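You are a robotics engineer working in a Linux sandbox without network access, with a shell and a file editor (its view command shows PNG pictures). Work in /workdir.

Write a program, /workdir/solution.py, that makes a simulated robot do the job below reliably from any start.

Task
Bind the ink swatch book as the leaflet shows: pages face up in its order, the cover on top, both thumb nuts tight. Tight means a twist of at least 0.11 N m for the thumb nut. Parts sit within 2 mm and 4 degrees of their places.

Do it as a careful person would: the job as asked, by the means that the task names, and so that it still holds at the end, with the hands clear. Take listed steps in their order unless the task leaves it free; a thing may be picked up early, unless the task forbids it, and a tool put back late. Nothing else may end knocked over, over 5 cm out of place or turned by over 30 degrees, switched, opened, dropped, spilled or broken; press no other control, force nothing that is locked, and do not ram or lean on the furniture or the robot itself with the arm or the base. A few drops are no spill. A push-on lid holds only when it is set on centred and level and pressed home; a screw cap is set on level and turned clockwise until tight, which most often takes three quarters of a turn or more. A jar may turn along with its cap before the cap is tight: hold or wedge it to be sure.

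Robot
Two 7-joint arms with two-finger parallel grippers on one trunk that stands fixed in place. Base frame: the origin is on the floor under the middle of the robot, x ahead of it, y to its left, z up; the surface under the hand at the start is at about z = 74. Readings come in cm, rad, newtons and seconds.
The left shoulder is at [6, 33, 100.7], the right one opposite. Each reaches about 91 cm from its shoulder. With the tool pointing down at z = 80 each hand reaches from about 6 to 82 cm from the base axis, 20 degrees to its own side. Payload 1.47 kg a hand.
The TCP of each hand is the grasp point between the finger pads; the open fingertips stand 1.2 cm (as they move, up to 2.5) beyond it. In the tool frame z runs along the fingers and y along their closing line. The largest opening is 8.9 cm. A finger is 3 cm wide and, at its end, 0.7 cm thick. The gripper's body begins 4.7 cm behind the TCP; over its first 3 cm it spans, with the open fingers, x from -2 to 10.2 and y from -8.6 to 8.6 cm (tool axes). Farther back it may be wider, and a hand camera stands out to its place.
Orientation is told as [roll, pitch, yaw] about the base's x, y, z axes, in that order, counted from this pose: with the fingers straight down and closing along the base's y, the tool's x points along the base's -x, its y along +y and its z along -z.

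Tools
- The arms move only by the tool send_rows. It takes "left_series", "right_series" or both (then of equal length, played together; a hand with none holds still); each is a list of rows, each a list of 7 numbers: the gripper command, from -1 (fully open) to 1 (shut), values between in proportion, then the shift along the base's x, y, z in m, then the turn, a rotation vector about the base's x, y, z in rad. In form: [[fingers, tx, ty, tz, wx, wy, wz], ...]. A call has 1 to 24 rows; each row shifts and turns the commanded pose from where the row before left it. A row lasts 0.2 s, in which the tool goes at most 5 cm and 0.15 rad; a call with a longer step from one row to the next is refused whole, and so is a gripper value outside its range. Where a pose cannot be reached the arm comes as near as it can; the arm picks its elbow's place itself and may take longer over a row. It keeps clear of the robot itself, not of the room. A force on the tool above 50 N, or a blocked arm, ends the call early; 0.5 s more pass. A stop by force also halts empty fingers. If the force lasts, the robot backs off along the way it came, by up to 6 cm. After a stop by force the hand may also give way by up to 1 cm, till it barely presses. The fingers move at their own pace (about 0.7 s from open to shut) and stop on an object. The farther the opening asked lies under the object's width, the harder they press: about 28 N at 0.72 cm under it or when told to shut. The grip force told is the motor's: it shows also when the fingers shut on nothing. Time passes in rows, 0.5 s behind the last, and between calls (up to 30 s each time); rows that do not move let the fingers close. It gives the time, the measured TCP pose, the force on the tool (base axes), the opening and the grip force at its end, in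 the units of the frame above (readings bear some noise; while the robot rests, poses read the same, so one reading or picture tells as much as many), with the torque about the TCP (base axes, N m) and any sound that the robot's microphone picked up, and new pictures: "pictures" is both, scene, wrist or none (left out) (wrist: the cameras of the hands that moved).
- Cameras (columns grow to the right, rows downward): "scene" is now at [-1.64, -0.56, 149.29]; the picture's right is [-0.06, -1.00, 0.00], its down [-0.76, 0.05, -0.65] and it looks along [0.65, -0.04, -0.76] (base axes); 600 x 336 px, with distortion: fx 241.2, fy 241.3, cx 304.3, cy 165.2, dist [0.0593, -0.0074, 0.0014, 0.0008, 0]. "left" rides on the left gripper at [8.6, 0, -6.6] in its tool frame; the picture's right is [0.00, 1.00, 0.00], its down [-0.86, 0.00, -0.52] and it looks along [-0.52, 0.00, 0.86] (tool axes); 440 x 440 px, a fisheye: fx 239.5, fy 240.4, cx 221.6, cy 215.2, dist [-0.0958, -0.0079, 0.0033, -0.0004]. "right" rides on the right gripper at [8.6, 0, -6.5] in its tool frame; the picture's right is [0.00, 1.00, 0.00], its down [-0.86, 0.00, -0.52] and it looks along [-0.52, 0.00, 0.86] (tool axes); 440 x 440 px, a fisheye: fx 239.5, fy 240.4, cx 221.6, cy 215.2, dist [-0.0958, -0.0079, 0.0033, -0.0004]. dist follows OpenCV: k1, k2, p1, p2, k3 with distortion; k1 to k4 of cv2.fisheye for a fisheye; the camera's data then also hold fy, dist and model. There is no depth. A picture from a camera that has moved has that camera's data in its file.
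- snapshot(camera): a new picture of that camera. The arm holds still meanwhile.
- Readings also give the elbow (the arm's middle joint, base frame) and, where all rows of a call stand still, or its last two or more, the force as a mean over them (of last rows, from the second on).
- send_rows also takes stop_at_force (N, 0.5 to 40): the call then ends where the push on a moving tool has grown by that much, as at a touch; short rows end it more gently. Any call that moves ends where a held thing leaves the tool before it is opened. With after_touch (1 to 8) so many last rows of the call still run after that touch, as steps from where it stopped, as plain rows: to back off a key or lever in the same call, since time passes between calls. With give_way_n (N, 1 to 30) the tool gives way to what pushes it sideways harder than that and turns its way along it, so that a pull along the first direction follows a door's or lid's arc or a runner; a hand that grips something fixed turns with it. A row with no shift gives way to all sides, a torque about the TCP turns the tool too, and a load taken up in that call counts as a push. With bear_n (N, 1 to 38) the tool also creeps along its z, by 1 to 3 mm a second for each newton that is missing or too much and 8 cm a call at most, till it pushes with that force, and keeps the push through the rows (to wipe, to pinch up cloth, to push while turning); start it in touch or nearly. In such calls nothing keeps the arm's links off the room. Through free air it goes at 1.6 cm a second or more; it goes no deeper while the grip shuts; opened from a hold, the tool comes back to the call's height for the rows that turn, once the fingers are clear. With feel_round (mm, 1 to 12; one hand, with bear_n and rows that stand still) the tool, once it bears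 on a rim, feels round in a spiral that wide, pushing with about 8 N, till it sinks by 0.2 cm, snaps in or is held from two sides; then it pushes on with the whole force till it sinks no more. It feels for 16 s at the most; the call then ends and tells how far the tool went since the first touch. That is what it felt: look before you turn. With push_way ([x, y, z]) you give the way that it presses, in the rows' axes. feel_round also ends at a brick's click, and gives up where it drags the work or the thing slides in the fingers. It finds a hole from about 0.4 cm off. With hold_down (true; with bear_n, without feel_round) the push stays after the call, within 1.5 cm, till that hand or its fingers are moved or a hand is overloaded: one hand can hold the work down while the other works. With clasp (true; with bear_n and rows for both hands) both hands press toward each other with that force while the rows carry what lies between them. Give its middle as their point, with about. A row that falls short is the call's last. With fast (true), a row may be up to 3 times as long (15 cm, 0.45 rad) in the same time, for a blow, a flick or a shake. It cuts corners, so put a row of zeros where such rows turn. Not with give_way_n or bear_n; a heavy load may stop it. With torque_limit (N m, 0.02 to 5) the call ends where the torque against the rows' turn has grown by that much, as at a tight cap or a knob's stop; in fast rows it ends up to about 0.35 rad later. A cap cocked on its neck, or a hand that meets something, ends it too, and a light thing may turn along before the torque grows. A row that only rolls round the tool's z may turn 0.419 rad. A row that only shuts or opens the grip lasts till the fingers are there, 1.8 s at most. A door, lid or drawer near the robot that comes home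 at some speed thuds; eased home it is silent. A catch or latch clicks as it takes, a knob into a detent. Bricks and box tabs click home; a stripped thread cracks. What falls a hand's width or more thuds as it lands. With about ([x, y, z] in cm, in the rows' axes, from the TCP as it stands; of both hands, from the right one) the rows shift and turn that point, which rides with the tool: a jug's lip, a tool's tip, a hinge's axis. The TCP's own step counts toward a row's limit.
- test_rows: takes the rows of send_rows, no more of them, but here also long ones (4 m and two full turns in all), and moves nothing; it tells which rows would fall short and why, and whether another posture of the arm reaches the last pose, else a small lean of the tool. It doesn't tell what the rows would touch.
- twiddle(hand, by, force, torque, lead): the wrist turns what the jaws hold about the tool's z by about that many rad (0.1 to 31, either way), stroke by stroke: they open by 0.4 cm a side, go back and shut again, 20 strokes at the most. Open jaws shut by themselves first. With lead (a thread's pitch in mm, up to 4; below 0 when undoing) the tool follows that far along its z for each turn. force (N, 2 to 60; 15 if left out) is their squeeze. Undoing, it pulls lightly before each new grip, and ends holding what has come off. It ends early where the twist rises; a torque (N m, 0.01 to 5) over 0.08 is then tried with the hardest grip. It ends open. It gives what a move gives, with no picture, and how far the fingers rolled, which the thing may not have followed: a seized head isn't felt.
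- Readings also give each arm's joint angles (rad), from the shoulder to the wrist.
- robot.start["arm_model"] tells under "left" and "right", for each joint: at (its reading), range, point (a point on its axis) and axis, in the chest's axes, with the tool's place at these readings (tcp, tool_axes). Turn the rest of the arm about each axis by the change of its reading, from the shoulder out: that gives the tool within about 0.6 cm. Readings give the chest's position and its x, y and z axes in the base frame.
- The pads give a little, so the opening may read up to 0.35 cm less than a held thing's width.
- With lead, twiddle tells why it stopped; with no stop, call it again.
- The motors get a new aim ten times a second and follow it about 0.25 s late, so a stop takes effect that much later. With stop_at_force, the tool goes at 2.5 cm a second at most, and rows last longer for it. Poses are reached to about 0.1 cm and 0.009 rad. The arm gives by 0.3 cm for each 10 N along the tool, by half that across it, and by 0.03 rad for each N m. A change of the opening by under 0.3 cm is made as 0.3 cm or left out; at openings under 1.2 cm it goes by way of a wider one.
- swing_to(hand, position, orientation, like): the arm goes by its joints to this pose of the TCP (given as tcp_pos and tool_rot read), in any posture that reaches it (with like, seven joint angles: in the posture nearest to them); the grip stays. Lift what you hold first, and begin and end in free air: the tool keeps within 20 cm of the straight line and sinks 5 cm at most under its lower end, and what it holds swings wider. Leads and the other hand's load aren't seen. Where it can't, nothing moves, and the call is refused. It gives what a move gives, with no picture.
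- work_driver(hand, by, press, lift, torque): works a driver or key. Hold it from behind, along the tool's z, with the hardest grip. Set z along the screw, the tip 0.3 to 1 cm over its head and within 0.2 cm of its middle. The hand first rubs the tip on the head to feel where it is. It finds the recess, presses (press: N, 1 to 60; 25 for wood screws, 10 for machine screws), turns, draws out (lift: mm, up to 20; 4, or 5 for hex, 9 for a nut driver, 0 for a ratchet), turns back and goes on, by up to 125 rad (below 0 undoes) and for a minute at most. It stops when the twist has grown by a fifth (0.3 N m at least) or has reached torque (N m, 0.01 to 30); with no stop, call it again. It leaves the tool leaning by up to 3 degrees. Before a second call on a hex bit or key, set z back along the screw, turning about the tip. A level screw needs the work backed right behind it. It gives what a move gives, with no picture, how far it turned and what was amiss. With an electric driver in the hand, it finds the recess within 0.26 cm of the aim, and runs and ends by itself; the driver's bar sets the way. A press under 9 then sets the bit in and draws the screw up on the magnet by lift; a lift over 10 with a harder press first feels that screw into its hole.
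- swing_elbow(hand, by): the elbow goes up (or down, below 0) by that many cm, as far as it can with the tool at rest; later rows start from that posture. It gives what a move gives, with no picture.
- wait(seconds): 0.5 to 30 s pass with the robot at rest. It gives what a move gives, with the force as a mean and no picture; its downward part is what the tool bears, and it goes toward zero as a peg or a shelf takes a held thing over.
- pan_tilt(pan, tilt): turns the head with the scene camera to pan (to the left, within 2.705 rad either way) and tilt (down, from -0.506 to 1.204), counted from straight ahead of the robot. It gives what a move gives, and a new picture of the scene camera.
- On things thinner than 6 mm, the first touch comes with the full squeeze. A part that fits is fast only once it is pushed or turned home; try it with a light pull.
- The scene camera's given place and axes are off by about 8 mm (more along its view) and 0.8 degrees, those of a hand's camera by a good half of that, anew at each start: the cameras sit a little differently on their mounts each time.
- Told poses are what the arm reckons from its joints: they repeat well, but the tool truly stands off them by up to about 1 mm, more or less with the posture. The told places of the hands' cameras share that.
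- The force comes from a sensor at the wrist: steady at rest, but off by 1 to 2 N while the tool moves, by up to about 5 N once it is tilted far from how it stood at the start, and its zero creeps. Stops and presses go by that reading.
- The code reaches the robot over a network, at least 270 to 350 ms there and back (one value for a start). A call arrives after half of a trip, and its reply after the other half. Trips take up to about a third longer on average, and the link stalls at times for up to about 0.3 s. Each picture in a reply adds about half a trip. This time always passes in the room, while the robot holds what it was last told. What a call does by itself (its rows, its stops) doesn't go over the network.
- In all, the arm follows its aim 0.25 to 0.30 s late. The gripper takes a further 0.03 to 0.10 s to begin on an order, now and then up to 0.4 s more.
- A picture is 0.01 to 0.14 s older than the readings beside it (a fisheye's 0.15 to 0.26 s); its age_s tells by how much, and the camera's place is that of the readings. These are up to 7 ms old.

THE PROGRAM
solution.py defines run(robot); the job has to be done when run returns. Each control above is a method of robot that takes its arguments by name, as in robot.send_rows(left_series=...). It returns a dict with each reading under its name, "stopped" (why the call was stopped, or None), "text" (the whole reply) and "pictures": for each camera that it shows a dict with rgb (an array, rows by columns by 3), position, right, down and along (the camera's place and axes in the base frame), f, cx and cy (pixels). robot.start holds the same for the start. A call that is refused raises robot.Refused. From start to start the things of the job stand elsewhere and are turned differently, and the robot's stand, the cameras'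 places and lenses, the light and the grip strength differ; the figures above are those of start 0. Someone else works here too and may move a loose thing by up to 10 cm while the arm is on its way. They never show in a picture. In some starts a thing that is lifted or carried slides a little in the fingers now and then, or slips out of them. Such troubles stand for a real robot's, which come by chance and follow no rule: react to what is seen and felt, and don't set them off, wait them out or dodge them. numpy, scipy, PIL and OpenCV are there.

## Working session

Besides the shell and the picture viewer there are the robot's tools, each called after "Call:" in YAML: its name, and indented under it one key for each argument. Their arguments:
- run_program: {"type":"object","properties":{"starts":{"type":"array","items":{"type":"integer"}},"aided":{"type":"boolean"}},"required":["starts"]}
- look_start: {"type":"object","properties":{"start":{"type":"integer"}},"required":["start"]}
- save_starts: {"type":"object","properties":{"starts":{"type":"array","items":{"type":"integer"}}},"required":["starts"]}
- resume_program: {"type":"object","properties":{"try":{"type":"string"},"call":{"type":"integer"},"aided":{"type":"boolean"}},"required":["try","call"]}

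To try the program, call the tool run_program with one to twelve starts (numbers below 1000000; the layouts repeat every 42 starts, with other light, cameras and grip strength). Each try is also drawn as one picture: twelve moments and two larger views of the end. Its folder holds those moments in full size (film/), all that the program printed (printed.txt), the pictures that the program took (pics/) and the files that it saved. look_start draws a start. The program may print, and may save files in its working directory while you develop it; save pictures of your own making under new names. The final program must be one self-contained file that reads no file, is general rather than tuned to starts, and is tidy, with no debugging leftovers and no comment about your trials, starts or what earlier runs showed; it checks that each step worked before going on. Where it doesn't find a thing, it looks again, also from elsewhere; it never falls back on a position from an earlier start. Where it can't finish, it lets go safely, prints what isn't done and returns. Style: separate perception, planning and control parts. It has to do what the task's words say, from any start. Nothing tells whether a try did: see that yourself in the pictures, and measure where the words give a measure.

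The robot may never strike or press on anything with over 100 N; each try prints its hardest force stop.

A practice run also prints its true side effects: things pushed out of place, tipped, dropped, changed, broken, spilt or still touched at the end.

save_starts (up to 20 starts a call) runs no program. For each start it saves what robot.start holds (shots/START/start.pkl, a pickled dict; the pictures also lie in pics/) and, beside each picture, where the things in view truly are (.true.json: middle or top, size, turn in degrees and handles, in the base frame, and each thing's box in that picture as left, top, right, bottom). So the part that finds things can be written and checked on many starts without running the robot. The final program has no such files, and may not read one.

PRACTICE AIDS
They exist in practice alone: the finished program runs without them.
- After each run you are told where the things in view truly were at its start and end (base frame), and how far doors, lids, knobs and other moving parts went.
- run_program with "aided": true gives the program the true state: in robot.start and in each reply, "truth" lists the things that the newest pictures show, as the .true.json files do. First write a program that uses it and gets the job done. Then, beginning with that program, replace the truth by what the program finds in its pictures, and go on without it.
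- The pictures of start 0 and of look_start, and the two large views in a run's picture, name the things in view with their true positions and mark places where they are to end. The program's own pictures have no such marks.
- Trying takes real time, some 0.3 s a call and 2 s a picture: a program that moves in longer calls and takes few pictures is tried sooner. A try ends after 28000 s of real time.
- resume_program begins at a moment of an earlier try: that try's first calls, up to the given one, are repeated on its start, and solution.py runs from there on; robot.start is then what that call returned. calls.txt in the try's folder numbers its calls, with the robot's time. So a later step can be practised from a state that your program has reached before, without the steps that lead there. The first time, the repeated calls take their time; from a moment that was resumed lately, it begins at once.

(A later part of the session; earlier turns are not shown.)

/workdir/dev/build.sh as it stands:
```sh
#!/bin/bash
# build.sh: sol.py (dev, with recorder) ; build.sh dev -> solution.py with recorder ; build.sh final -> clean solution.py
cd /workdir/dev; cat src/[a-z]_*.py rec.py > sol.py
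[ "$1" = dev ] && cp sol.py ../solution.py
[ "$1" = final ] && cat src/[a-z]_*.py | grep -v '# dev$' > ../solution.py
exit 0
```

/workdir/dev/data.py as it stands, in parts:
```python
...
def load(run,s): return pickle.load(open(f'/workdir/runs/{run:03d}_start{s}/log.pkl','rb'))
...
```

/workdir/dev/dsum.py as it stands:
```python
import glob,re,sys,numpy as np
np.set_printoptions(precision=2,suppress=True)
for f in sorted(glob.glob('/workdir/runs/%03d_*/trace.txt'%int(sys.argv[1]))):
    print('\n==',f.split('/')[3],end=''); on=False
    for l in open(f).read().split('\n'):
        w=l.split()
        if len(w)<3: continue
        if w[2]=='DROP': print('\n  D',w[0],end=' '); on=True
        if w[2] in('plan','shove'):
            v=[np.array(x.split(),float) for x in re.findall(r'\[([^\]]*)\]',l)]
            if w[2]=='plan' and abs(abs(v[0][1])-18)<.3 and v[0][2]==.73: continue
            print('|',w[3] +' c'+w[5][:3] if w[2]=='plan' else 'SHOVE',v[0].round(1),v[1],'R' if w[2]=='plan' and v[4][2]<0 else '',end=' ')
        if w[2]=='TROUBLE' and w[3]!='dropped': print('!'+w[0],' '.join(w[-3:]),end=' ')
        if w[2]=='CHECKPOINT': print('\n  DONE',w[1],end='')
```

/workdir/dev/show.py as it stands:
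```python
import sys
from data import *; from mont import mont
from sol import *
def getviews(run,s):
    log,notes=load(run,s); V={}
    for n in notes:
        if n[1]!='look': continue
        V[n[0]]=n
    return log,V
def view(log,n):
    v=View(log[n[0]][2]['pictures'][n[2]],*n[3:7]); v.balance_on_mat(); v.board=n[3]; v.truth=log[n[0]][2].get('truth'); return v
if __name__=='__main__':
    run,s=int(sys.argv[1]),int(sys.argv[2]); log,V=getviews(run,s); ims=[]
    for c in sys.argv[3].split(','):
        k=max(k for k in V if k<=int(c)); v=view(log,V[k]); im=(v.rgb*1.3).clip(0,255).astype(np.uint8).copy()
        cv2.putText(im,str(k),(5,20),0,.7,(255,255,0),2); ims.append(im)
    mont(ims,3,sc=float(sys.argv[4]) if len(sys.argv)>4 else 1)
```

Call:
run_program:
  starts: [378,379,380,381,382,384,385,388,399,410,415,419]
  aided: true

```text
start 378: the program ran to its end; ended at 699 s after 333 calls; force stops 0; side effects: none; picture: runs/041_start378/film.png
truly, at the start (base frame, cm): green swatch page middle [67.1, -22.5, 75.8], turned -90.0 degrees; gold swatch page middle [51.9, -22.5, 75.8], turned -90.0 degrees; red swatch page middle [67.7, 13.5, 75.8], turned -90.0 degrees; blue swatch page middle [60.0, -22.5, 75.8], turned -90.0 degrees; swatch book cover middle [60.3, 13.5, 75.8], turned -90.0 degrees; thumb nut middle [51.5, 2.6, 75.4], turned -101.0 degrees; thumb nut middle [50.4, -11.3, 75.4], turned 143.0 degrees; binding board middle [61.5, -4.5, 74.8], turned -90.0 degrees; binding plate middle [63.5, -4.5, 76.1], turned -90.0 degrees
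truly, at the end (base frame, cm): green swatch page middle [63.6, -4.5, 75.3], turned -90.0 degrees; gold swatch page middle [63.9, -4.5, 75.6], turned -90.0 degrees; red swatch page middle [64.2, -4.5, 75.8], turned -90.0 degrees; blue swatch page middle [64.5, -4.4, 76.0], turned -90.0 degrees; swatch book cover middle [64.8, -4.5, 76.3], turned -90.0 degrees; thumb nut middle [51.5, 2.6, 75.4], turned -101.0 degrees; thumb nut middle [50.4, -11.3, 75.4], turned 143.0 degrees; binding board middle [61.5, -4.5, 74.8], turned -90.0 degrees; binding plate middle [63.5, -4.5, 76.1], turned -90.0 degrees
EXC

start 379: the program ran to its end; ended at 833 s after 380 calls; force stops 0; side effects: none; picture: runs/041_start379/film.png
truly, at the start (base frame, cm): green swatch page middle [72.1, -12.5, 75.8], turned -90.0 degrees; gold swatch page middle [56.9, -12.5, 75.8], turned -90.0 degrees; red swatch page middle [72.7, 23.5, 75.8], turned -90.0 degrees; blue swatch page middle [65.0, -12.5, 75.8], turned -90.0 degrees; swatch book cover middle [65.3, 23.5, 75.8], turned -90.0 degrees; thumb nut middle [54.0, 21.9, 75.4], turned -45.0 degrees; thumb nut middle [55.0, 7.7, 75.4], turned 77.0 degrees
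truly, at the end (base frame, cm): green swatch page middle [68.6, 5.5, 75.3], turned -90.0 degrees; gold swatch page middle [68.9, 5.5, 75.6], turned -91.0 degrees; red swatch page middle [69.2, 5.5, 75.8], turned -90.0 degrees; blue swatch page middle [69.5, 5.6, 76.0], turned -90.0 degrees; swatch book cover middle [69.8, 5.5, 76.3], turned -90.0 degrees; thumb nut middle [54.0, 21.9, 75.4], turned -45.0 degrees; thumb nut middle [55.0, 7.7, 75.4], turned 77.0 degrees
EXC

start 380: the program ran to its end; ended at 764 s after 360 calls; force stops 0; side effects: none; picture: runs/041_start380/film.png
truly, at the start (base frame, cm): green swatch page middle [67.1, -17.5, 75.8], turned -90.0 degrees; gold swatch page middle [51.9, -17.5, 75.8], turned -90.0 degrees; red swatch page middle [67.7, 18.5, 75.8], turned -90.0 degrees; blue swatch page middle [60.0, -17.5, 75.8], turned -90.0 degrees; swatch book cover middle [60.3, 18.5, 75.8], turned -90.0 degrees; thumb nut middle [49.6, 19.1, 75.4], turned 166.0 degrees; thumb nut middle [46.6, 8.1, 75.0], turned -92.0 degrees; binding board middle [61.5, 0.5, 74.8], turned -90.0 degrees; binding plate middle [63.4, 0.5, 76.1], turned -90.0 degrees
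truly, at the end (base frame, cm): green swatch page middle [63.5, 0.5, 75.5], turned -91.0 degrees; gold swatch page middle [63.9, 0.5, 75.7], turned -91.0 degrees; red swatch page middle [64.2, 0.5, 75.9], turned -91.0 degrees; blue swatch page middle [64.4, 0.5, 76.1], turned -90.0 degrees; swatch book cover middle [64.8, 0.6, 76.4], turned -91.0 degrees; thumb nut middle [49.6, 19.1, 75.4], turned 166.0 degrees; thumb nut middle [46.6, 8.1, 75.0], turned -92.0 degrees
EXC

start 381: the program ran to its end; ended at 868 s after 395 calls; force stops 0; side effects: none; picture: runs/041_start381/film.png
truly, at the start (base frame, cm): green swatch page middle [72.1, -22.5, 75.8], turned -90.0 degrees; gold swatch page middle [56.9, -22.5, 75.8], turned -90.0 degrees; red swatch page middle [72.7, 13.5, 75.8], turned -90.0 degrees; blue swatch page middle [65.0, -22.5, 75.8], turned -90.0 degrees; swatch book cover middle [65.3, 13.5, 75.8], turned -90.0 degrees; thumb nut middle [55.2, 7.0, 75.4], turned 89.0 degrees; thumb nut middle [54.5, 12.4, 75.4], turned 159.0 degrees; binding board middle [66.5, -4.5, 74.8], turned -90.0 degrees; binding plate middle [68.5, -4.5, 76.1], turned -90.0 degrees
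truly, at the end (base frame, cm): green swatch page middle [68.6, -4.5, 75.3], turned -90.0 degrees; gold swatch page middle [69.0, -4.5, 75.6], turned -90.0 degrees; red swatch page middle [69.2, -4.6, 75.8], turned -90.0 degrees; blue swatch page middle [69.5, -4.4, 76.0], turned -90.0 degrees; swatch book cover middle [69.8, -4.5, 76.3], turned -90.0 degrees; thumb nut middle [55.2, 7.0, 75.4], turned 89.0 degrees; thumb nut middle [54.5, 12.4, 75.4], turned 159.0 degrees
EXC

start 382: the program ran to its end; ended at 765 s after 355 calls; force stops 0; side effects: none; picture: runs/041_start382/film.png
truly, at the start (base frame, cm): green swatch page middle [72.1, -17.5, 75.8], turned -90.0 degrees; gold swatch page middle [56.9, -17.5, 75.8], turned -90.0 degrees; red swatch page middle [72.7, 18.5, 75.8], turned -90.0 degrees; blue swatch page middle [65.0, -17.5, 75.8], turned -90.0 degrees; swatch book cover middle [65.3, 18.5, 75.8], turned -90.0 degrees; thumb nut middle [60.7, 6.4, 75.4], turned 39.0 degrees; thumb nut middle [55.4, -1.7, 75.4], turned 87.0 degrees; binding board middle [66.5, 0.5, 74.8], turned -90.0 degrees; binding plate middle [68.4, 0.5, 76.1], turned -90.0 degrees
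truly, at the end (base frame, cm): green swatch page middle [68.5, 0.5, 75.3], turned -90.0 degrees; gold swatch page middle [68.8, 0.6, 75.6], turned -90.0 degrees; red swatch page middle [69.2, 0.6, 75.8], turned -90.0 degrees; blue swatch page middle [69.5, 0.6, 76.0], turned -90.0 degrees; swatch book cover middle [69.8, 0.6, 76.3], turned -90.0 degrees; thumb nut middle [60.7, 6.4, 75.4], turned 39.0 degrees; thumb nut middle [55.4, -1.7, 75.4], turned 87.0 degrees
EXC

start 384: the program ran to its end; ended at 740 s after 361 calls; force stops 0; side effects: none; picture: runs/041_start384/film.png
truly, at the start (base frame, cm): green swatch page middle [67.1, -12.5, 75.8], turned -90.0 degrees; gold swatch page middle [51.9, -12.5, 75.8], turned -90.0 degrees; red swatch page middle [67.7, 23.5, 75.8], turned -90.0 degrees; blue swatch page middle [60.0, -12.5, 75.8], turned -90.0 degrees; swatch book cover middle [60.3, 23.5, 75.8], turned -90.0 degrees; thumb nut middle [54.0, 32.1, 75.4], turned 139.0 degrees; thumb nut middle [48.4, 3.9, 75.4], turned -74.0 degrees; binding board middle [61.5, 5.5, 74.8], turned -90.0 degrees; binding plate middle [63.4, 5.5, 76.1], turned -90.0 degrees
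truly, at the end (base frame, cm): green swatch page middle [63.6, 5.5, 75.3], turned -90.0 degrees; gold swatch page middle [63.9, 5.6, 75.6], turned -90.0 degrees; red swatch page middle [64.2, 5.6, 75.8], turned -90.0 degrees; blue swatch page middle [64.5, 5.5, 76.0], turned -90.0 degrees; swatch book cover middle [64.9, 5.5, 76.3], turned -90.0 degrees; thumb nut middle [54.0, 32.1, 75.4], turned 139.0 degrees; thumb nut middle [48.4, 3.9, 75.4], turned -74.0 degrees; binding board middle [61.5, 5.5, 74.8], turned -90.0 degrees; binding plate middle [63.5, 5.5, 76.1], turned -90.0 degrees
EXC

start 385: the program ran to its end; ended at 861 s after 402 calls; force stops 0; side effects: none; picture: runs/041_start385/film.png
truly, at the start (base frame, cm): green swatch page middle [67.1, -27.5, 75.8], turned -90.0 degrees; gold swatch page middle [51.9, -27.5, 75.8], turned -90.0 degrees; red swatch page middle [67.7, 8.5, 75.8], turned -90.0 degrees; blue swatch page middle [60.0, -27.5, 75.8], turned -90.0 degrees; swatch book cover middle [60.3, 8.5, 75.8], turned -90.0 degrees; thumb nut middle [50.1, 6.8, 75.4], turned -94.0 degrees; thumb nut middle [45.6, -7.8, 74.5], turned 161.0 degrees; binding board middle [61.5, -9.5, 74.8], turned -90.0 degrees; binding plate middle [63.5, -9.5, 76.1], turned -90.0 degrees
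truly, at the end (base frame, cm): green swatch page middle [63.6, -9.5, 75.3], turned -90.0 degrees; gold swatch page middle [63.9, -9.5, 75.6], turned -90.0 degrees; red swatch page middle [64.2, -9.4, 75.8], turned -90.0 degrees; blue swatch page middle [64.5, -9.4, 76.0], turned -90.0 degrees; swatch book cover middle [64.8, -9.5, 76.3], turned -90.0 degrees; thumb nut middle [50.1, 6.8, 75.4], turned -94.0 degrees; thumb nut middle [45.6, -7.8, 74.5], turned 161.0 degrees; binding board middle [61.5, -9.5, 74.8], turned -90.0 degrees; binding plate middle [63.5, -9.5, 76.1], turned -90.0 degrees
EXC

start 388: the program ran to its end; ended at 770 s after 364 calls; force stops 0; side effects: none; picture: runs/041_start388/film.png
truly, at the start (base frame, cm): green swatch page middle [72.1, -27.5, 75.8], turned -90.0 degrees; gold swatch page middle [56.9, -27.5, 75.8], turned -90.0 degrees; red swatch page middle [72.7, 8.5, 75.8], turned -90.0 degrees; blue swatch page middle [65.0, -27.5, 75.8], turned -90.0 degrees; swatch book cover middle [65.3, 8.5, 75.8], turned -90.0 degrees; thumb nut middle [51.8, -1.6, 74.9], turned 77.0 degrees; thumb nut middle [50.5, 14.8, 74.5], turned 142.0 degrees
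truly, at the end (base frame, cm): green swatch page middle [68.6, -9.5, 75.3], turned -90.0 degrees; gold swatch page middle [68.9, -9.5, 75.6], turned -90.0 degrees; red swatch page middle [69.2, -9.6, 75.8], turned -90.0 degrees; blue swatch page middle [69.5, -9.5, 76.0], turned -90.0 degrees; swatch book cover middle [69.9, -9.6, 76.3], turned -90.0 degrees; thumb nut middle [51.8, -1.5, 74.9], turned 80.0 degrees; thumb nut middle [50.5, 14.8, 74.5], turned 142.0 degrees; binding board middle [66.5, -9.5, 74.8], turned -90.0 degrees; binding plate middle [68.5, -9.5, 76.1], turned -90.0 degrees
EXC

start 399: the program ran to its end; ended at 1093 s after 500 calls; force stops 0; side effects: none; picture: runs/041_start399/film.png
truly, at the start (base frame, cm): green swatch page middle [67.1, -7.5, 75.8], turned -90.0 degrees; gold swatch page middle [51.9, -7.5, 75.8], turned -90.0 degrees; red swatch page middle [67.7, 28.5, 75.8], turned -90.0 degrees; blue swatch page middle [60.0, -7.5, 75.8], turned -90.0 degrees; swatch book cover middle [60.3, 28.5, 75.8], turned -90.0 degrees; thumb nut middle [54.6, 30.8, 75.4], turned 124.0 degrees; thumb nut middle [54.0, 11.5, 75.4], turned 85.0 degrees; binding board middle [61.5, 10.5, 74.8], turned -90.0 degrees; binding plate middle [63.5, 10.5, 76.1], turned -90.0 degrees
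truly, at the end (base frame, cm): green swatch page middle [63.5, 10.5, 75.3], turned -90.0 degrees; gold swatch page middle [63.8, 10.5, 75.6], turned -90.0 degrees; red swatch page middle [64.2, 10.5, 75.8], turned -90.0 degrees; blue swatch page middle [64.4, 10.5, 76.0], turned -90.0 degrees; swatch book cover middle [64.8, 10.5, 76.3], turned -90.0 degrees; thumb nut middle [54.6, 30.8, 75.4], turned 124.0 degrees; thumb nut middle [54.0, 11.5, 75.4], turned 85.0 degrees; binding board middle [61.5, 10.5, 74.8], turned -90.0 degrees; binding plate middle [63.4, 10.5, 76.1], turned -90.0 degrees
EXC

start 410: the program ran to its end; ended at 755 s after 344 calls; force stops 0; side effects: none; picture: runs/041_start410/film.png
truly, at the start (base frame, cm): green swatch page middle [72.1, -12.5, 75.8], turned -90.0 degrees; gold swatch page middle [56.9, -12.5, 75.8], turned -90.0 degrees; red swatch page middle [72.7, 23.5, 75.8], turned -90.0 degrees; blue swatch page middle [65.0, -12.5, 75.8], turned -90.0 degrees; swatch book cover middle [65.3, 23.5, 75.8], turned -90.0 degrees; thumb nut middle [53.8, 18.6, 75.4], turned -172.0 degrees; thumb nut middle [50.5, 9.5, 74.5], turned 128.0 degrees; binding board middle [66.5, 5.5, 74.8], turned -90.0 degrees; binding plate middle [68.4, 5.5, 76.1], turned -90.0 degrees
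truly, at the end (base frame, cm): green swatch page middle [68.6, 5.5, 75.3], turned -90.0 degrees; gold swatch page middle [68.9, 5.5, 75.6], turned -90.0 degrees; red swatch page middle [69.2, 5.5, 75.8], turned -90.0 degrees; blue swatch page middle [69.5, 5.6, 76.0], turned -90.0 degrees; swatch book cover middle [69.8, 5.5, 76.3], turned -90.0 degrees; thumb nut middle [53.8, 18.6, 75.4], turned -172.0 degrees; thumb nut middle [50.5, 9.5, 74.5], turned 128.0 degrees
EXC

start 415: the program ran to its end; ended at 734 s after 339 calls; force stops 0; side effects: none; picture: runs/041_start415/film.png
truly, at the start (base frame, cm): green swatch page middle [72.1, -7.5, 75.8], turned -90.0 degrees; gold swatch page middle [56.9, -7.5, 75.8], turned -90.0 degrees; red swatch page middle [72.7, 28.5, 75.8], turned -90.0 degrees; blue swatch page middle [65.0, -7.5, 75.8], turned -90.0 degrees; swatch book cover middle [65.3, 28.5, 75.8], turned -90.0 degrees; thumb nut middle [66.6, 39.1, 74.5], turned -113.0 degrees; thumb nut middle [51.5, 35.3, 75.0], turned 94.0 degrees; binding board middle [66.5, 10.5, 74.8], turned -90.0 degrees; binding plate middle [68.4, 10.5, 76.1], turned -90.0 degrees
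truly, at the end (base frame, cm): green swatch page middle [68.5, 10.5, 75.3], turned -90.0 degrees; gold swatch page middle [68.9, 10.6, 75.6], turned -90.0 degrees; red swatch page middle [69.2, 10.6, 75.8], turned -90.0 degrees; blue swatch page middle [69.4, 10.6, 76.0], turned -90.0 degrees; swatch book cover middle [69.8, 10.5, 76.3], turned -90.0 degrees; thumb nut middle [51.5, 35.3, 75.0], turned 94.0 degrees; binding board middle [66.5, 10.5, 74.8], turned -90.0 degrees; binding plate middle [68.5, 10.6, 76.1], turned -90.0 degrees
EXC

start 419: the program ran to its end; ended at 837 s after 387 calls; force stops 0; side effects: none; picture: runs/041_start419/film.png
truly, at the start (base frame, cm): green swatch page middle [77.1, -27.5, 75.8], turned -90.0 degrees; gold swatch page middle [61.9, -27.5, 75.8], turned -90.0 degrees; red swatch page middle [77.7, 8.5, 75.8], turned -90.0 degrees; blue swatch page middle [70.0, -27.5, 75.8], turned -90.0 degrees; swatch book cover middle [70.3, 8.5, 75.8], turned -90.0 degrees; thumb nut middle [67.8, -4.3, 75.4], turned -78.0 degrees; thumb nut middle [59.6, -1.2, 75.4], turned -13.0 degrees; binding board middle [71.5, -9.5, 74.8], turned -90.0 degrees; binding plate middle [73.5, -9.5, 76.1], turned -90.0 degrees
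truly, at the end (base frame, cm): green swatch page middle [73.6, -9.4, 75.3], turned -90.0 degrees; gold swatch page middle [73.9, -9.4, 75.6], turned -90.0 degrees; red swatch page middle [74.2, -9.4, 75.8], turned -90.0 degrees; blue swatch page middle [74.5, -9.5, 76.0], turned -90.0 degrees; swatch book cover middle [74.9, -9.5, 76.3], turned -90.0 degrees; thumb nut middle [62.5, 2.5, 75.4], turned -71.0 degrees; thumb nut middle [59.6, -1.2, 75.4], turned -13.0 degrees; binding board middle [71.5, -9.5, 74.8], turned -90.0 degrees; binding plate middle [73.5, -9.4, 76.1], turned -90.0 degrees
EXC
```

```bash
cd /workdir/dev; ./build.sh final; python3 dsum.py 41 | cut -c1-260; grep -v sighting ../runs/041_start380/trace.txt | cut -c1-200 | sed -n 8,40p
```

```text
== 041_start378
  D 79 | SHOVE [-0.  -0.8  1.6] [0.48 0.01]  | green c1.0 [-0.7 -8.1  1.4] [0.4  0.05]  
  D 136 | gold c1.2 [-0.2  2.7  1.5] [0.44 0.  ]  
  D 183 | SHOVE [ 0.6 -1.1  1.9] [0.53 0.01]  | red c0.8 [-0.8 -2.3  0.7] [0. 0.]  | blue c0.0 [ -4.  -21.1   0.7] [0. 0.]  
  D 241 | blue c1.0 [0.5 2.8 1.9] [0.49 0.  ]  
  D 288 | SHOVE [ 0.7 -0.2  1.9] [0.5 0. ]  | cover c0.5 [-0.2 -0.1  1.2] [0.02 0.01]  
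  DONE 690
== 041_start379
  D 79 | SHOVE [0.1 1.3 1.6] [ 0.49 -0.  ]  | green c1.1 [-0.8  8.1  1.3] [ 0.4  -0.04]  
  D 138 | SHOVE [0.2 0.5 1.6] [0.49 0.  ]  | SHOVE [0.  0.6 1.6] [0.48 0.  ]  | gold c0.5 [-0.6  7.8  1.3] [ 0.39 -0.07]  
  D 206 | SHOVE [ 0.8 -0.2  1.9] [ 0.59 -0.  ]  | SHOVE [ 0.3 -0.7  1.8] [0.49 0.  ]  | red c0.3 [-0.8 -5.   0.7] [0. 0.]  
  D 278 | blue c1.1 [0.2 1.6 1.8] [ 0.44 -0.01]  | cover c0.0 [-3.8 21.1  0.7] [0. 0.]  
  D 325 | SHOVE [0.9 0.4 2. ] [-0.58 -0.  ]  | SHOVE [0.6 0.7 1.9] [0.51 0.  ]  | cover c0.3 [-0.2  2.   1.3] [0.02 0.  ]  
  DONE 825
== 041_start380
  D 79 | SHOVE [-0.4 -0.8  1.5] [ 0.46 -0.  ]  | green c1.1 [-0.7 -8.1  1.4] [0.41 0.05]  
  D 136 | SHOVE [0.3 2.2 1.7] [ 0.51 -0.  ]  | gold c0.1 [-0.9  3.5  0.7] [0. 0.]  
  D 194 | SHOVE [0.7 1.3 1.9] [ 0.56 -0.  ]  | red c0.5 [-0.8  7.8  1.2] [ 0.4  -0.07]  !224 the fingers missed | red c0.0 [-0.6  7.7  0.6] [ 0.01 -0.1 ]  | blue c0.0 [ -4.3 -21.    0.7] [0. 0.]  
  D 271 | SHOVE [0.6 2.3 1.9] [ 0.54 -0.  ]  | blue c0.0 [-0.6  7.7  0.8] [ 0.01 -0.13]  | cover c0.1 [-3.5 20.9  0.7] [0. 0.]  
  D 329 | cover c0.8 [0.6 3.6 1.9] [0.49 0.  ]  
  DONE 758
== 041_start381
  D 79 | SHOVE [-0.1  1.8  1.6] [0.48 0.  ]  | green c0.9 [-0.7  8.1  1.4] [ 0.4  -0.05]  !109 from the fingers | SHOVE [-0.1 -0.1  1.5] [0.46 0.  ]  | SHOVE [-0.2  0.1  1.5] [0.46 0.  ]  | green c0.1 [-2.2  7.8  0.3] [ 0.01 -0.  ]  
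  D 180 | SHOVE [0.7 1.2 1.9] [0.6 0. ]  | gold c0.4 [-0.5  7.8  1.4] [ 0.37 -0.07]  
  D 246 !249 did not arrive | red c1.3 [ 0.5 -2.3  1.8] [0.5 0. ]  
  D 312 | SHOVE [ 0.5 -1.5  1.9] [0.49 0.  ]  | blue c0.1 [-0.6 -6.   1. ] [0.01 0.01]  | cover c0.2 [-3.9 21.1  0.7] [0. 0.]  
  D 367 | cover c0.0 [1.5 0.8 2.3] [ 0. -0.]  
  DONE 861
== 041_start382
  D 79 | SHOVE [-0.5 -1.4  1.4] [0.44 0.  ]  | green c0.8 [-1.4 -1.3  0.3] [ 0.01 -0.  ]  
  D 136 | SHOVE [ 0.3 -1.6  1.7] [0.51 0.  ]  | gold c0.2 [-0.9 -3.3  0.7] [0. 0.]  
  D 194 | SHOVE [0.5 0.1 1.8] [ 0.49 -0.  ]  | SHOVE [ 0.4 -0.4  1.8] [0.52 0.  ]  | red c0.0 [-0.7 -7.9  0.6] [0.01 0.1 ]  | blue c0.1 [ -3.9 -20.2   0.7] [0. 0.]  
  D 261 | SHOVE [1.  0.6 2.1] [ 0.6  -0.01]  !281 the blue sheet | blue c0.8 [-0.5  1.1  1. ] [-0. -0.]  
  D 328 | cover c0.0 [1.1 2.3 2.1] [0.09 0.11]  
  DONE 759
== 041_start384
  D 79 | SHOVE [ 0.2 -1.   1.6] [0.51 0.  ]  | green c1.0 [-0.7 -8.1  1.3] [0.4  0.04]  
  D 136 | SHOVE [-0.3 -2.   1.5] [0.44 0.  ]  | gold c0.5 [-0.6 -7.8  1.3] [0.39 0.07]  
  D 196 | SHOVE [0.  1.4 1.6] [0.44 0.  ]  | red c0.5 [-0.8  7.7  1.3] [ 0.39 -0.07]  !228 from the fingers | red c0.4 [-0.8  4.1  0.7] [0. 0.]  | blue c0.0 [ -4.1 -21.1   0.7] [0. 0.]  
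  D 275 | SHOVE [0.4 1.2 1.8] [ 0.47 -0.  ]  | blue c0.1 [-0.6  6.   0.7] [0. 0.]  | cover c0.0 [-3.7 20.8  0.7] [0. 0.]  
  D 333 | cover c0.0 [1.5 1.2 2.3] [ 0.01 -0.  ]  
  DONE 732
== 041_start385
  D 79 | SHOVE [-0.1  0.7  1.6] [0.47 0.  ]  | green c1.1 [-0.7  8.   1.3] [ 0.4  -0.04]  
  D 137 | SHOVE [0.5 0.4 1.8] [0.55 0.  ]  | SHOVE [0.2 0.7 1.7] [0.49 0.  ]  | gold c0.1 [-1.   2.3  0.7] [0. 0.]  
  D 205 | SHOVE [ 0.4 -0.3  1.8] [0.51 0.  ]  | red c0.8 [-0.8 -1.4  0.7] [0. 0.]  
  D 264 | SHOVE [0.7 0.5 2. ] [0.54 0.  ]  | blue c1.0 [0.3 2.  1.8] [0.47 0.01]  | cover c0.0 [-3.7 21.2  0.7] [0. 0.]  
  D 322 | SHOVE [ 1.  -1.6  2.1] [0.61 0.  ]  | cover c0.3 [-0.1 -1.9  1.3] [ 0.02 -0.  ]  !343 sheet has moved | cover c0.3 [-0.1 -1.9  1.3] [0.01 0.01]  !353 sheet has moved | cover c0.4 [-0.1 -1.9  1.2] [0.01 0.  ]  
  DONE 855
== 041_start388
  D 79 | SHOVE [0.4 0.6 1.7] [0.54 0.  ]  | green c0.6 [-1.6  8.   1.4] [0.41 0.  ]  
  D 135 | SHOVE [ 0.3 -0.6  1.7] [0.51 0.  ]  | gold c0.5 [-0.5 -7.8  1.4] [0.4  0.07]  
  D 196 | SHOVE [0.8 2.  2. ] [0.59 0.01]  | red c0.4 [-0.5  3.3  0.7] [0. 0.]  | blue c0.1 [ -3.9 -20.9   0.7] [0. 0.]  
  D 249 | SHOVE [ 0.8 -0.3  2. ] [0.56 0.  ]  | SHOVE [ 0.5 -0.7  1.9] [0.49 0.  ]  | blue c0.1 [-0.6 -6.2  0.7] [0. 0.]  | cover c0.2 [-3.5 20.9  0.7] [0. 0.]  
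  D 322 | SHOVE [ 3.5 -0.7  0.8] [-0.57  0.  ]  | cover c1.9 [ 4.4 -5.8  0.1] [-0.15  0.01]  
  DONE 764
== 041_start399!76 from the fingers | SHOVE [ 0.5 -2.1  1.8] [0.55 0.  ]  | green c0.6 [-1.2 -3.4  0.3] [-0.01 -0.  ]  
  D 111 | SHOVE [-0.   0.5  1.6] [0.48 0.  ]  | green c1.0 [-0.8  8.1  1.3] [ 0.4  -0.04]  !142 from the fingers | green c0.9 [-0.4  7.2  1.5] [ 0.43 -0.05]  !178 from the fingers | SHOVE [-0.1  7.1  1.6] [ 0.45 -0.06]  | green c1.1 [-0.6  8.1  1.4] [ 0.42 -0.
  D 285 | SHOVE [-0.1  1.   1.6] [ 0.47 -0.  ]  | gold c0.1 [-0.9  2.9  0.7] [0. 0.]  
  D 341 | SHOVE [ 0.3 -1.5  1.7] [ 0.48 -0.  ]  | red c0.8 [-1.  -2.   0.7] [0. 0.]  
  D 399 | blue c0.0 [1.6 0.3 2.4] [ 0.01 -0.  ]  | cover c0.0 [-3.6 21.2  0.7] [0. 0.]  
  D 440 | SHOVE [0.6 0.7 1.9] [0.48 0.  ]  | cover c0.7 [-0.1  1.2  1.7] [ 0.44 -0.01]  !469 from the fingers | cover c0.3 [-0.3  1.3  1.3] [ 0.03 -0.  ]  
  DONE 1087
== 041_start410
  D 79 | SHOVE [-0.4 -0.1  1.4] [ 0.44 -0.  ]  | green c1.3 [-0.6 -8.1  1.3] [0.4  0.05]  
  D 140 | SHOVE [-0.  -0.4  1.7] [ 0.45 -0.  ]  | gold c0.1 [-1.1 -1.6  0.7] [0. 0.]  
  D 198 | SHOVE [0.8 2.  1.9] [0.59 0.  ]  | red c0.4 [-0.5  3.2  0.7] [0. 0.]  | blue c0.2 [ -4.  -21.2   0.7] [0. 0.]  
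  D 258 | SHOVE [ 0.7 -0.7  1.9] [0.5 0. ]  | blue c0.6 [-0.5 -1.9  1. ] [0.01 0.  ]  
  D 317 | cover c0.0 [1.5 0.6 2.3] [ 0.02 -0.  ]  
  DONE 749
== 041_start415
  D 83 | SHOVE [ 0.5 -1.5  1.8] [ 0.57 -0.  ]  | green c0.6 [-1.2 -3.1  0.3] [0. 0.]  
  D 142 | SHOVE [ 0.4 -1.1  1.7] [ 0.53 -0.  ]  | gold c0.6 [-0.6 -7.9  1.3] [0.39 0.07]  
  D 198 | red c0.0 [ 1.5 -0.3  2.3] [ 0.01 -0.  ]  | blue c0.2 [ -3.9 -21.    0.7] [0. 0.]  
  D 245 | SHOVE [0.5 1.6 1.9] [ 0.49 -0.  ]  | blue c0.7 [-0.4  2.8  0.7] [0. 0.]  
  D 297 | SHOVE [1.  0.1 2. ] [0.56 0.  ]  | cover c0.8 [-0.4  1.3  1.1] [0.04 0.  ]  
  DONE 727
== 041_start419
  D 83 | SHOVE [ 0.4 -1.1  1.7] [0.55 0.  ]  | green c0.2 [-0.8 -7.8  1.7] [ 0.4  -0.06]  
  D 139 | SHOVE [0.5 1.  1.8] [0.55 0.  ]  | gold c0.3 [-1.9  7.5  0.7] [0.01 0.04]  
  D 200 | SHOVE [ 0.8 -0.9  1.9] [ 0.6 -0. ]  | red c0.2 [-0.5 -7.6  0.7] [0. 0.]  | blue c0.2 [ -3.8 -20.8   0.7] [0. 0.]  
  D 267 | SHOVE [0.7 0.8 1.9] [0.52 0.  ]  !284 the blue sheet | blue c6.4 [-0.5  1.8  0.7] [0. 0.]  | cover c0.6 [-3.3 20.4  0.7] [0. 0.]  
  D 334 | SHOVE [0.9 2.1 2. ] [0.54 0.  ]  | SHOVE [-0.   2.4  1.6] [0.41 0.  ]  | cover c0.7 [-0.1  7.8  1. ] [ 0.01 -0.16]  
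  DONE 830
61 143 felt right -0.075 75.165 [-0.5  0.1  0.6]
67 157 plan green right 0.01 [  3.535 -17.982   0.73 ] [0. 0.] [0.    0.    1.547] [ 0.  0. -1.] [0.15 0.   0.23]
74 169 take right 5.4 5.4 13.9 [-0.4  0.5  0.2]
79 177 DROP [-0.198 -0.739  5.484]
79 177 TROUBLE dropped
85 190 shove right [-0.412 -0.772  1.466] [ 0.456 -0.001] [-0.73   8.322  2.929] [ 0.283 -8.088 -0.   ]
89 211 stopped right : the force on the tool changed   along as the tool got [-0.366  0.514  2.985] [0.2 1.9 0.3]
97 229 plan green right 1.167 [-0.746 -8.075  1.359] [0.412 0.049] [ 0.091 -0.459  2.265] [-0.039  0.199 -0.979] [0.15 0.   0.23]
104 244 stopped right  the force on the tool changed b  along as the tool got [-1.685 -8.608  3.203] [-0.3  0.2  0.7]
108 249 take right 5.405 5.4 4.9 [-0.1  0.3  0.1]
124 278 plan gold right 0.004 [-11.673 -17.912   0.73 ] [0. 0.] [0.    0.    1.642] [ 0.  0. -1.] [0.45 0.   0.46]
131 289 take right 4.8 4.79 13.3 [-0.5  0.2  0.2]
136 298 DROP [0.53  2.136 5.559]
136 298 TROUBLE dropped
143 315 shove left [0.333 2.228 1.69 ] [ 0.512 -0.001] [-0.52  -6.887  3.156] [-0.107  6.627  0.   ]
155 352 plan gold left 0.188 [-0.919  3.53   0.73 ] [0. 0.] [ 0.    -2.     1.942] [ 0.  0. -1.] [0.45 0.   0.46]
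162 365 stopped left the force on the tool changed by  along as the tool got [-0.401  1.542  2.289] [-0.8  0.1  1. ]
166 371 take left 4.8 4.79 4.4 [-0.5  0.6  3.5]
182 400 plan red left 0.011 [ 4.341 17.988  0.73 ] [0. 0.] [0.    0.    1.717] [ 0.  0. -1.] [0.75 0.   0.69]
189 412 take left 4.2 4.21 13.4 [-0.4  0.2  0.1]
194 421 DROP [0.798 1.328 5.639]
194 421 TROUBLE dropped
200 433 shove left [0.66  1.311 1.869] [ 0.559 -0.001] [-0.548 -7.795  3.391] [-0.035  7.542  0.   ]
212 472 plan red right 0.583 [-0.781  7.836  1.244] [ 0.395 -0.071] [0.    1.769 2.305] [-0.     0.1   -0.995] [0.75 0.   0.69]
220 491 stopped right  the force on the tool changed b  along as the tool got [-1.827  9.584  3.012] [0.  0.3 0.8]
224 497 take right 4.2 4.0 0.2 [0.  0.7 0.4]
224 497 TROUBLE the fingers missed
231 514 plan red left 0.097 [-0.594  7.683  0.598] [ 0.013 -0.1  ] [0.   1.   1.98] [ 0.  0. -1.] [0.75 0.   0.69]
238 527 stopped left the force on the tool changed by  along as the tool got [-0.597  8.943  2.129] [-0.6  0.1  0.5]
242 533 take left 4.2 4.21 6.1 [-0.6  0.3  3.1]
259 564 plan blue right 0.037 [ -4.275 -21.028   0.73 ] [0. 0.] [ 0.    -2.     1.776] [ 0.  0. -1.] [1.05 0.   0.92]
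266 576 take right 3.6 3.6 13.4 [-0.4  0.1 -0.3]
271 584 DROP [1.007 0.192 5.737]
```

View /workdir/runs/041_start380/film.png

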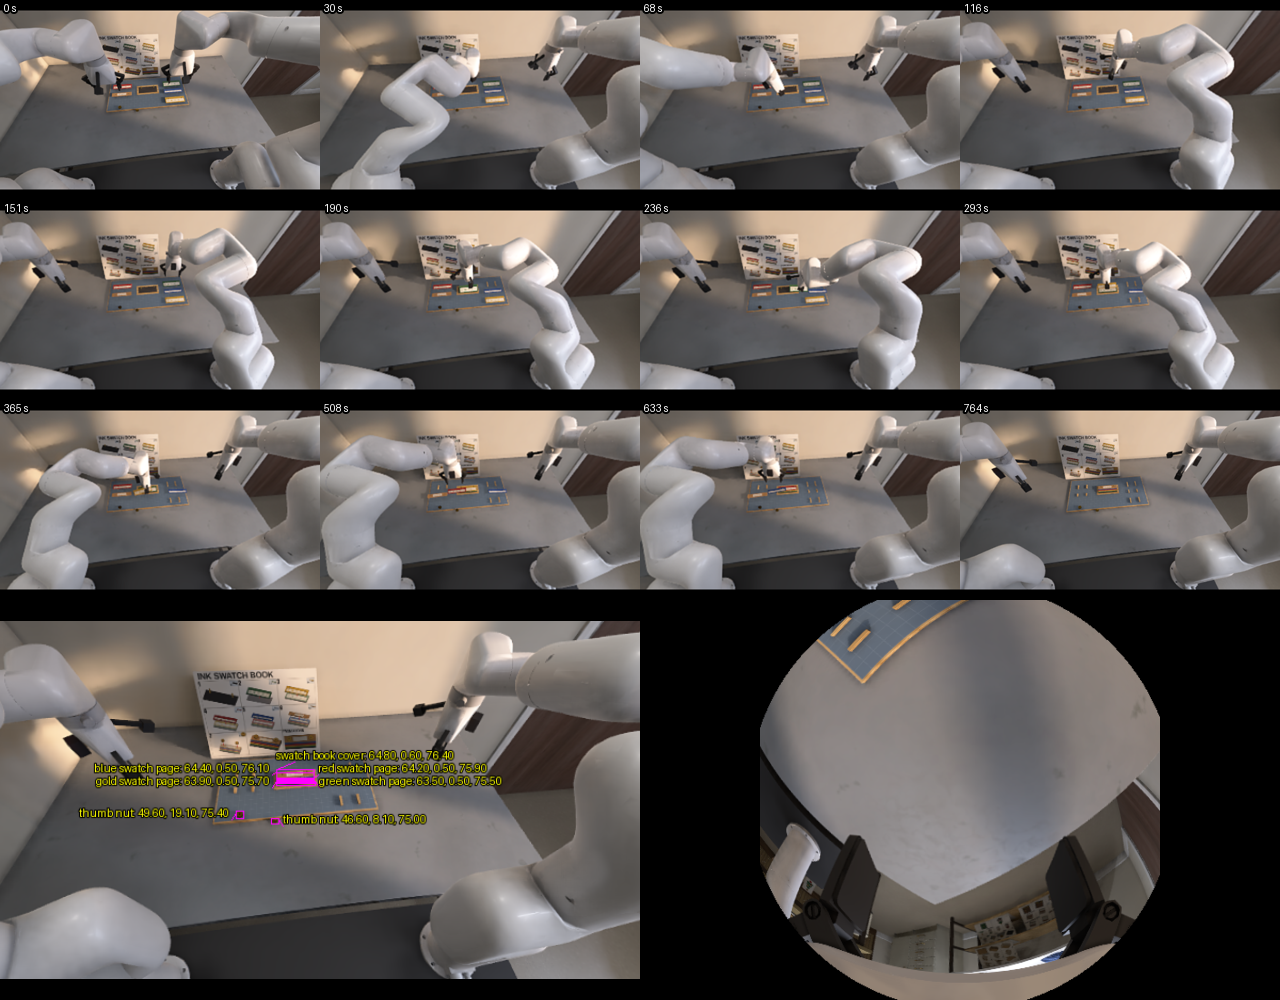

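```bash
cd /workdir/dev; cat data.py | head -20; cat > t23.py <<'E'
import sys
from data import *
log,notes=load(int(sys.argv[1]),int(sys.argv[2]))
last=None
for i,(n,kw,o) in enumerate(log):
    if n=='snapshot' and 'truth' in o:
        T=o['truth']
        s=[(t.get('name')[:7],t.get('middle')) for t in T if t.get('name','').startswith(('green','binding p'))]
        if s!=last: print(i,s)
        last=s
E
python3 t23.py 41 380 | tail -40; grep sighting ../runs/041_start380/trace.txt | cut -c1-60; grep -v sighting ../runs/041_start399/trace.txt | cut -c1-170 | sed -n 9,52p
```

```text
import pickle,glob,numpy as np
np.set_printoptions(precision=3,suppress=True,linewidth=170)
S8=[2,9,10,14,26,29,33,35,37,41,38,13]
def load(run,s): return pickle.load(open(f'/workdir/runs/{run:03d}_start{s}/log.pkl','rb'))
def shots(s,run=8):
    log,notes=load(run,s)
    return [dict(tag=n[1],hand=n[2],tool=n[3],pic=log[n[0]][2]['pictures'][n[2]],truth=log[n[0]][2]['truth']) for n in notes]
def views(s,h,tags):
    import sol
    cal=pickle.load(open('/workdir/dev/cal.pkl','rb'))
    if (s,h) not in cal: return [],None
    m,B=cal[s,h]; V=[]
    dz=75.2-B[2,3]; B=sol.shifted(B,[0,0,dz]); m=sol.shifted(m,-dz*np.array([0,-.52,.86]))
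    for q in shots(s):
        if q['hand']==h and q['tag'] in tags:
            v=sol.View(q['pic'],B,m,sol.inverse(B)@q['tool'],8.87); v.balance_on_mat(); v.truth=q['truth']; v.tag=q['tag']; V.append(v)
    return V,B
4 [('green s', None), ('binding', None)]
112 254 sighting [0.026 0.046 3.127] (([-0.092,  0.018, -0.0
115 259 sighting [0.126 0.073 1.528] (([-0.008, -0.005, -0.0
120 267 sighting [0.166 0.058 0.334] (([0.016, 0.058, 0.104]
159 358 sighting [-0.94   3.488  0.493] (([-0.021, -0.042, -
170 375 sighting [0.388 0.072 2.943] (([-0.108,  0.032, -0.2
173 381 sighting [0.421 0.016 1.576] (([0.027, 0.023, 0.001]
178 388 sighting [ 0.473 -0.045  0.498] (([ 0.023, -0.045,  
217 485 sighting [-0.785  7.712  1.198] (([-0.004, -0.124, -
235 520 sighting [-0.618  7.698  0.542] (([-0.024,  0.015, -
246 538 sighting [ 0.572 -0.015  3.173] (([-0.198,  0.029, -
249 543 sighting [0.736 0.015 1.614] (([-0.016, -0.013, -0.0
254 551 sighting [0.739 0.048 0.641] (([-0.011,  0.048, -0.0
294 646 sighting [-0.626  7.702  0.806] (([-0.03 , -0.034,  
305 664 sighting [0.907 0.117 3.203] (([-0.165,  0.061,  0.0
308 669 sighting [1.065 0.002 1.578] (([0.008, 0.048, 0.012]
313 676 sighting [ 1.066 -0.032  0.958] (([ 0.016, -0.032,  
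339 728 sighting [0.532 3.593 1.875] (([-0.041,  0.004, -0.0
350 746 sighting [1.003 0.071 3.008] (([-0.346,  0.02 , -0.1
353 751 sighting [1.4   0.045 1.777] (([0.019, 0.023, 0.005]
358 758 sighting [1.313 0.073 1.37 ] (([-0.037,  0.073,  0.2
67 161 plan green right 0.046 [  3.665 -18.012   0.73 ] [0. 0.] [ 0.    -2.     1.547] [ 0.  0. -1.] [0.15 0.   0.23]
74 173 take right 5.4 5.41 13.0 [-0.3  0.2  0.3]
76 177 stopped right  the held thing left the tool; t s now the measured one [ 0.232 -1.994  5.513] [-0.4  0.   0.2]
76 177 TROUBLE a part has slipped from the fingers
83 195 shove left [ 0.459 -2.125  1.757] [0.55  0.001] [-0.451  6.985  2.967] [-0.067 -6.729 -0.   ]
94 229 plan green right 0.61 [-1.24  -3.424  0.274] [-0.009 -0.002] [-0.01  -4.411  2.029] [ 0.005  0.199 -0.98 ] [0.15 0.   0.23]
102 250 stopped right : the force on the tool changed   along as the tool got [-2.578 -7.608  1.889] [-0.9 -0.1  0.6]
106 256 take right 5.401 5.41 7.4 [-0.7 -1.   2.6]
111 264 DROP [ 0.195 -3.874  5.763]
111 264 TROUBLE dropped
118 282 shove left [-0.025  0.462  1.552] [0.483 0.   ] [-0.507 -8.639  2.943] [-0.017  8.388  0.   ]
122 303 stopped left  the force on the tool changed b  along as the tool got [-0.539 -0.465  3.039] [ 0.3 -1.5  0. ]
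129 316 plan green left 1.048 [-0.755  8.096  1.337] [ 0.398 -0.045] [0.089 0.452 2.227] [-0.039 -0.199 -0.979] [0.15 0.   0.23]
136 330 stopped left the force on the tool changed by  along as the tool got [-1.591  8.625  3.17 ] [-0.4  0.4  0.2]
140 336 take left 5.405 5.36 2.7 [-0.3  0.2  0.5]
142 340 stopped left the held thing left the tool; th s now the measured one [0.151 0.425 5.869] [-0.5  0.3  0.1]
142 340 TROUBLE a part has slipped from the fingers
152 355 survey left {'red': ([ 4.253, 17.995,  0.73 ]), 'cover': ([-3.591, 21.136,  0.73 ]), 'gold': ([-11.511, -17.951,   0.73 ]), 'blue': ([ -3.458, -17.991,   0.73 ]),
161 380 survey right {'red': ([ 4.253, 17.995,  0.73 ]), 'cover': ([-3.591, 21.136,  0.73 ]), 'gold': ([-11.511, -17.951,   0.73 ]), 'blue': ([ -3.45, -18.  ,   0.73]), '
166 402 plan green left 0.945 [-0.361  7.169  1.454] [ 0.426 -0.053] [ 0.081 -4.204  2.032] [-0.04   0.1   -0.994] [0.15 0.   0.23]
173 416 stopped left the force on the tool changed by  along as the tool got [-0.96   3.005  3.289] [-0.5  0.7  1.5]
177 422 take left 5.405 5.41 4.3 [-0.2  0.4 -0.1]
178 424 stopped left the held thing left the tool; th s now the measured one [-1.02   2.995  4.909] [-0.8  0.4  0. ]
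178 424 TROUBLE a part has slipped from the fingers
184 437 shove left [-0.125  7.124  1.567] [ 0.448 -0.058] [ 0.598 -1.947  3.051] [-0.238  2.991  0.   ]
188 450 stopped left the force on the tool changed by  along as the tool got [ 0.411 -0.404  3.109] [ 0.  -1.2 -0.3]
195 463 plan green left 1.116 [-0.586  8.129  1.394] [ 0.421 -0.046] [0.17  0.43  2.115] [-0.078 -0.199 -0.977] [0.15 0.   0.23]
202 478 stopped left the force on the tool changed by  along as the tool got [-1.321  8.545  3.1  ] [-0.7  0.4  0.9]
206 484 take left 5.401 5.36 4.2 [-0.6  0.7  0.1]
208 488 stopped left the held thing left the tool; th s now the measured one [0.301 0.365 6.069] [-0.4  0.3  0.1]
208 488 TROUBLE a part has slipped from the fingers
214 501 shove left [-0.263  2.304  1.501] [ 0.457 -0.001] [-0.897 -6.781  2.932] [0.188 6.552 0.   ]
225 534 plan green left 0.714 [-1.456  7.931  1.27 ] [ 0.364 -0.047] [-0.     1.784  2.153] [ 0.     0.1   -0.995] [0.15 0.   0.23]
232 547 stopped left the force on the tool changed by  along as the tool got [-2.531  9.655  2.97 ] [-0.7  0.2  0.9]
236 553 take left 5.4 5.41 3.9 [-0.4  0.2  0.3]
253 584 plan gold left 0.009 [-11.531 -18.007   0.73 ] [0. 0.] [0.    0.    1.642] [ 0.  0. -1.] [0.45 0.   0.46]
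261 602 take left 4.8 4.79 13.2 [-0.2  0.6  0.5]
263 606 stopped left the held thing left the tool; th s now the measured one [-5.497 -9.026  5.639] [0.5 1.3 0.1]
263 606 TROUBLE a part has slipped from the fingers
269 619 plan gold left 1.92 [ -8.539 -13.233   0.543] [-0.241 -0.001] [-0.449  3.622  1.807] [ 0.236  0.199 -0.951] [0.45 0.   0.46]
276 638 stopped left the force on the tool changed by  along as the tool got [-8.468 -9.586  2.049] [-0.3  0.3  0.8]
280 644 take left 4.714 4.67 3.1 [-1.   0.9  3.1]
285 652 DROP [-0.42   4.395  6.549]
285 652 TROUBLE dropped
```

```bash
cd /workdir/dev; python3 - <<'E'
from data import *
log,notes=load(41,380)
print([t for t in log[0][2]['truth'] if 'plate' in t['name']])
last=None
for i,(n,kw,o) in enumerate(log):
    if n=='snapshot' and 'truth' in o:
        s=[{k:v for k,v in t.items() if 'box' not in k and 'size' not in k} for t in o['truth'] if t.get('name','').startswith(('green','binding p'))]
        s=[list(d.values()) for d in s]
        if s!=last and i>75: print(i,s)
        last=s
E
python3 show.py 41 380 120,178,254,358 2>&1 | tail -3
```

```text
[{'name': 'binding plate', 'centre': [63.4, 0.5, 76.1], 'size': [13.2, 5.7, 2.4], 'yaw': -90.0, 'tilt': 0, 'foot_top_z': [74.9, 77.3]}]
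83 [['green swatch page', [63.1, -0.2, 76.6], -88.0, 28, [75.2, 77.9]], ['binding plate', [63.4, 0.5, 76.1], -90.0, 0, [74.9, 77.3]]]
95 [['green swatch page', [62.8, -7.6, 76.4], -94.0, 25, [74.9, 78.0]], ['binding plate', [63.4, 0.5, 76.1], -90.0, 0, [74.9, 77.3]]]
112 [['green swatch page', [63.5, 0.6, 78.2], -89.0, 1, [78.1, 78.4]], ['binding plate', [63.4, 0.5, 76.1], -90.0, 0, [74.9, 77.3]]]
115 [['green swatch page', [63.6, 0.6, 76.6], -90.0, 1, [76.4, 76.9]], ['binding plate', [63.4, 0.5, 76.1], -90.0, 0, [74.9, 77.3]]]
120 [['green swatch page', [63.6, 0.6, 75.3], -90.0, 0, [75.2, 75.4]], ['binding plate', [63.4, 0.5, 76.1], -90.0, 0, [74.9, 77.3]]]
173 [['green swatch page', [63.5, 0.5, 75.3], -90.0, 0, [75.2, 75.4]], ['binding plate', [63.4, 0.5, 76.1], -90.0, 0, [74.9, 77.3]]]
229 [['green swatch page', [63.6, 0.5, 75.3], -90.0, 0, [75.2, 75.4]], ['binding plate', [63.4, 0.5, 76.1], -90.0, 0, [74.9, 77.3]]]
350 [['green swatch page', [63.3, 0.6, 75.6], -93.0, 4, [75.2, 76.1]], ['binding plate', [63.2, 0.6, 76.4], -93.0, 4, [74.9, 77.9]]]
353 [['green swatch page', [63.5, 0.5, 75.4], -90.0, 3, [75.2, 75.7]], ['binding plate', [63.4, 0.5, 76.2], -90.0, 3, [74.9, 77.6]]]
358 [['green swatch page', [63.5, 0.5, 75.5], -91.0, 3, [75.2, 75.7]], ['binding plate', [63.4, 0.5, 76.2], -90.0, 3, [74.9, 77.6]]]
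```

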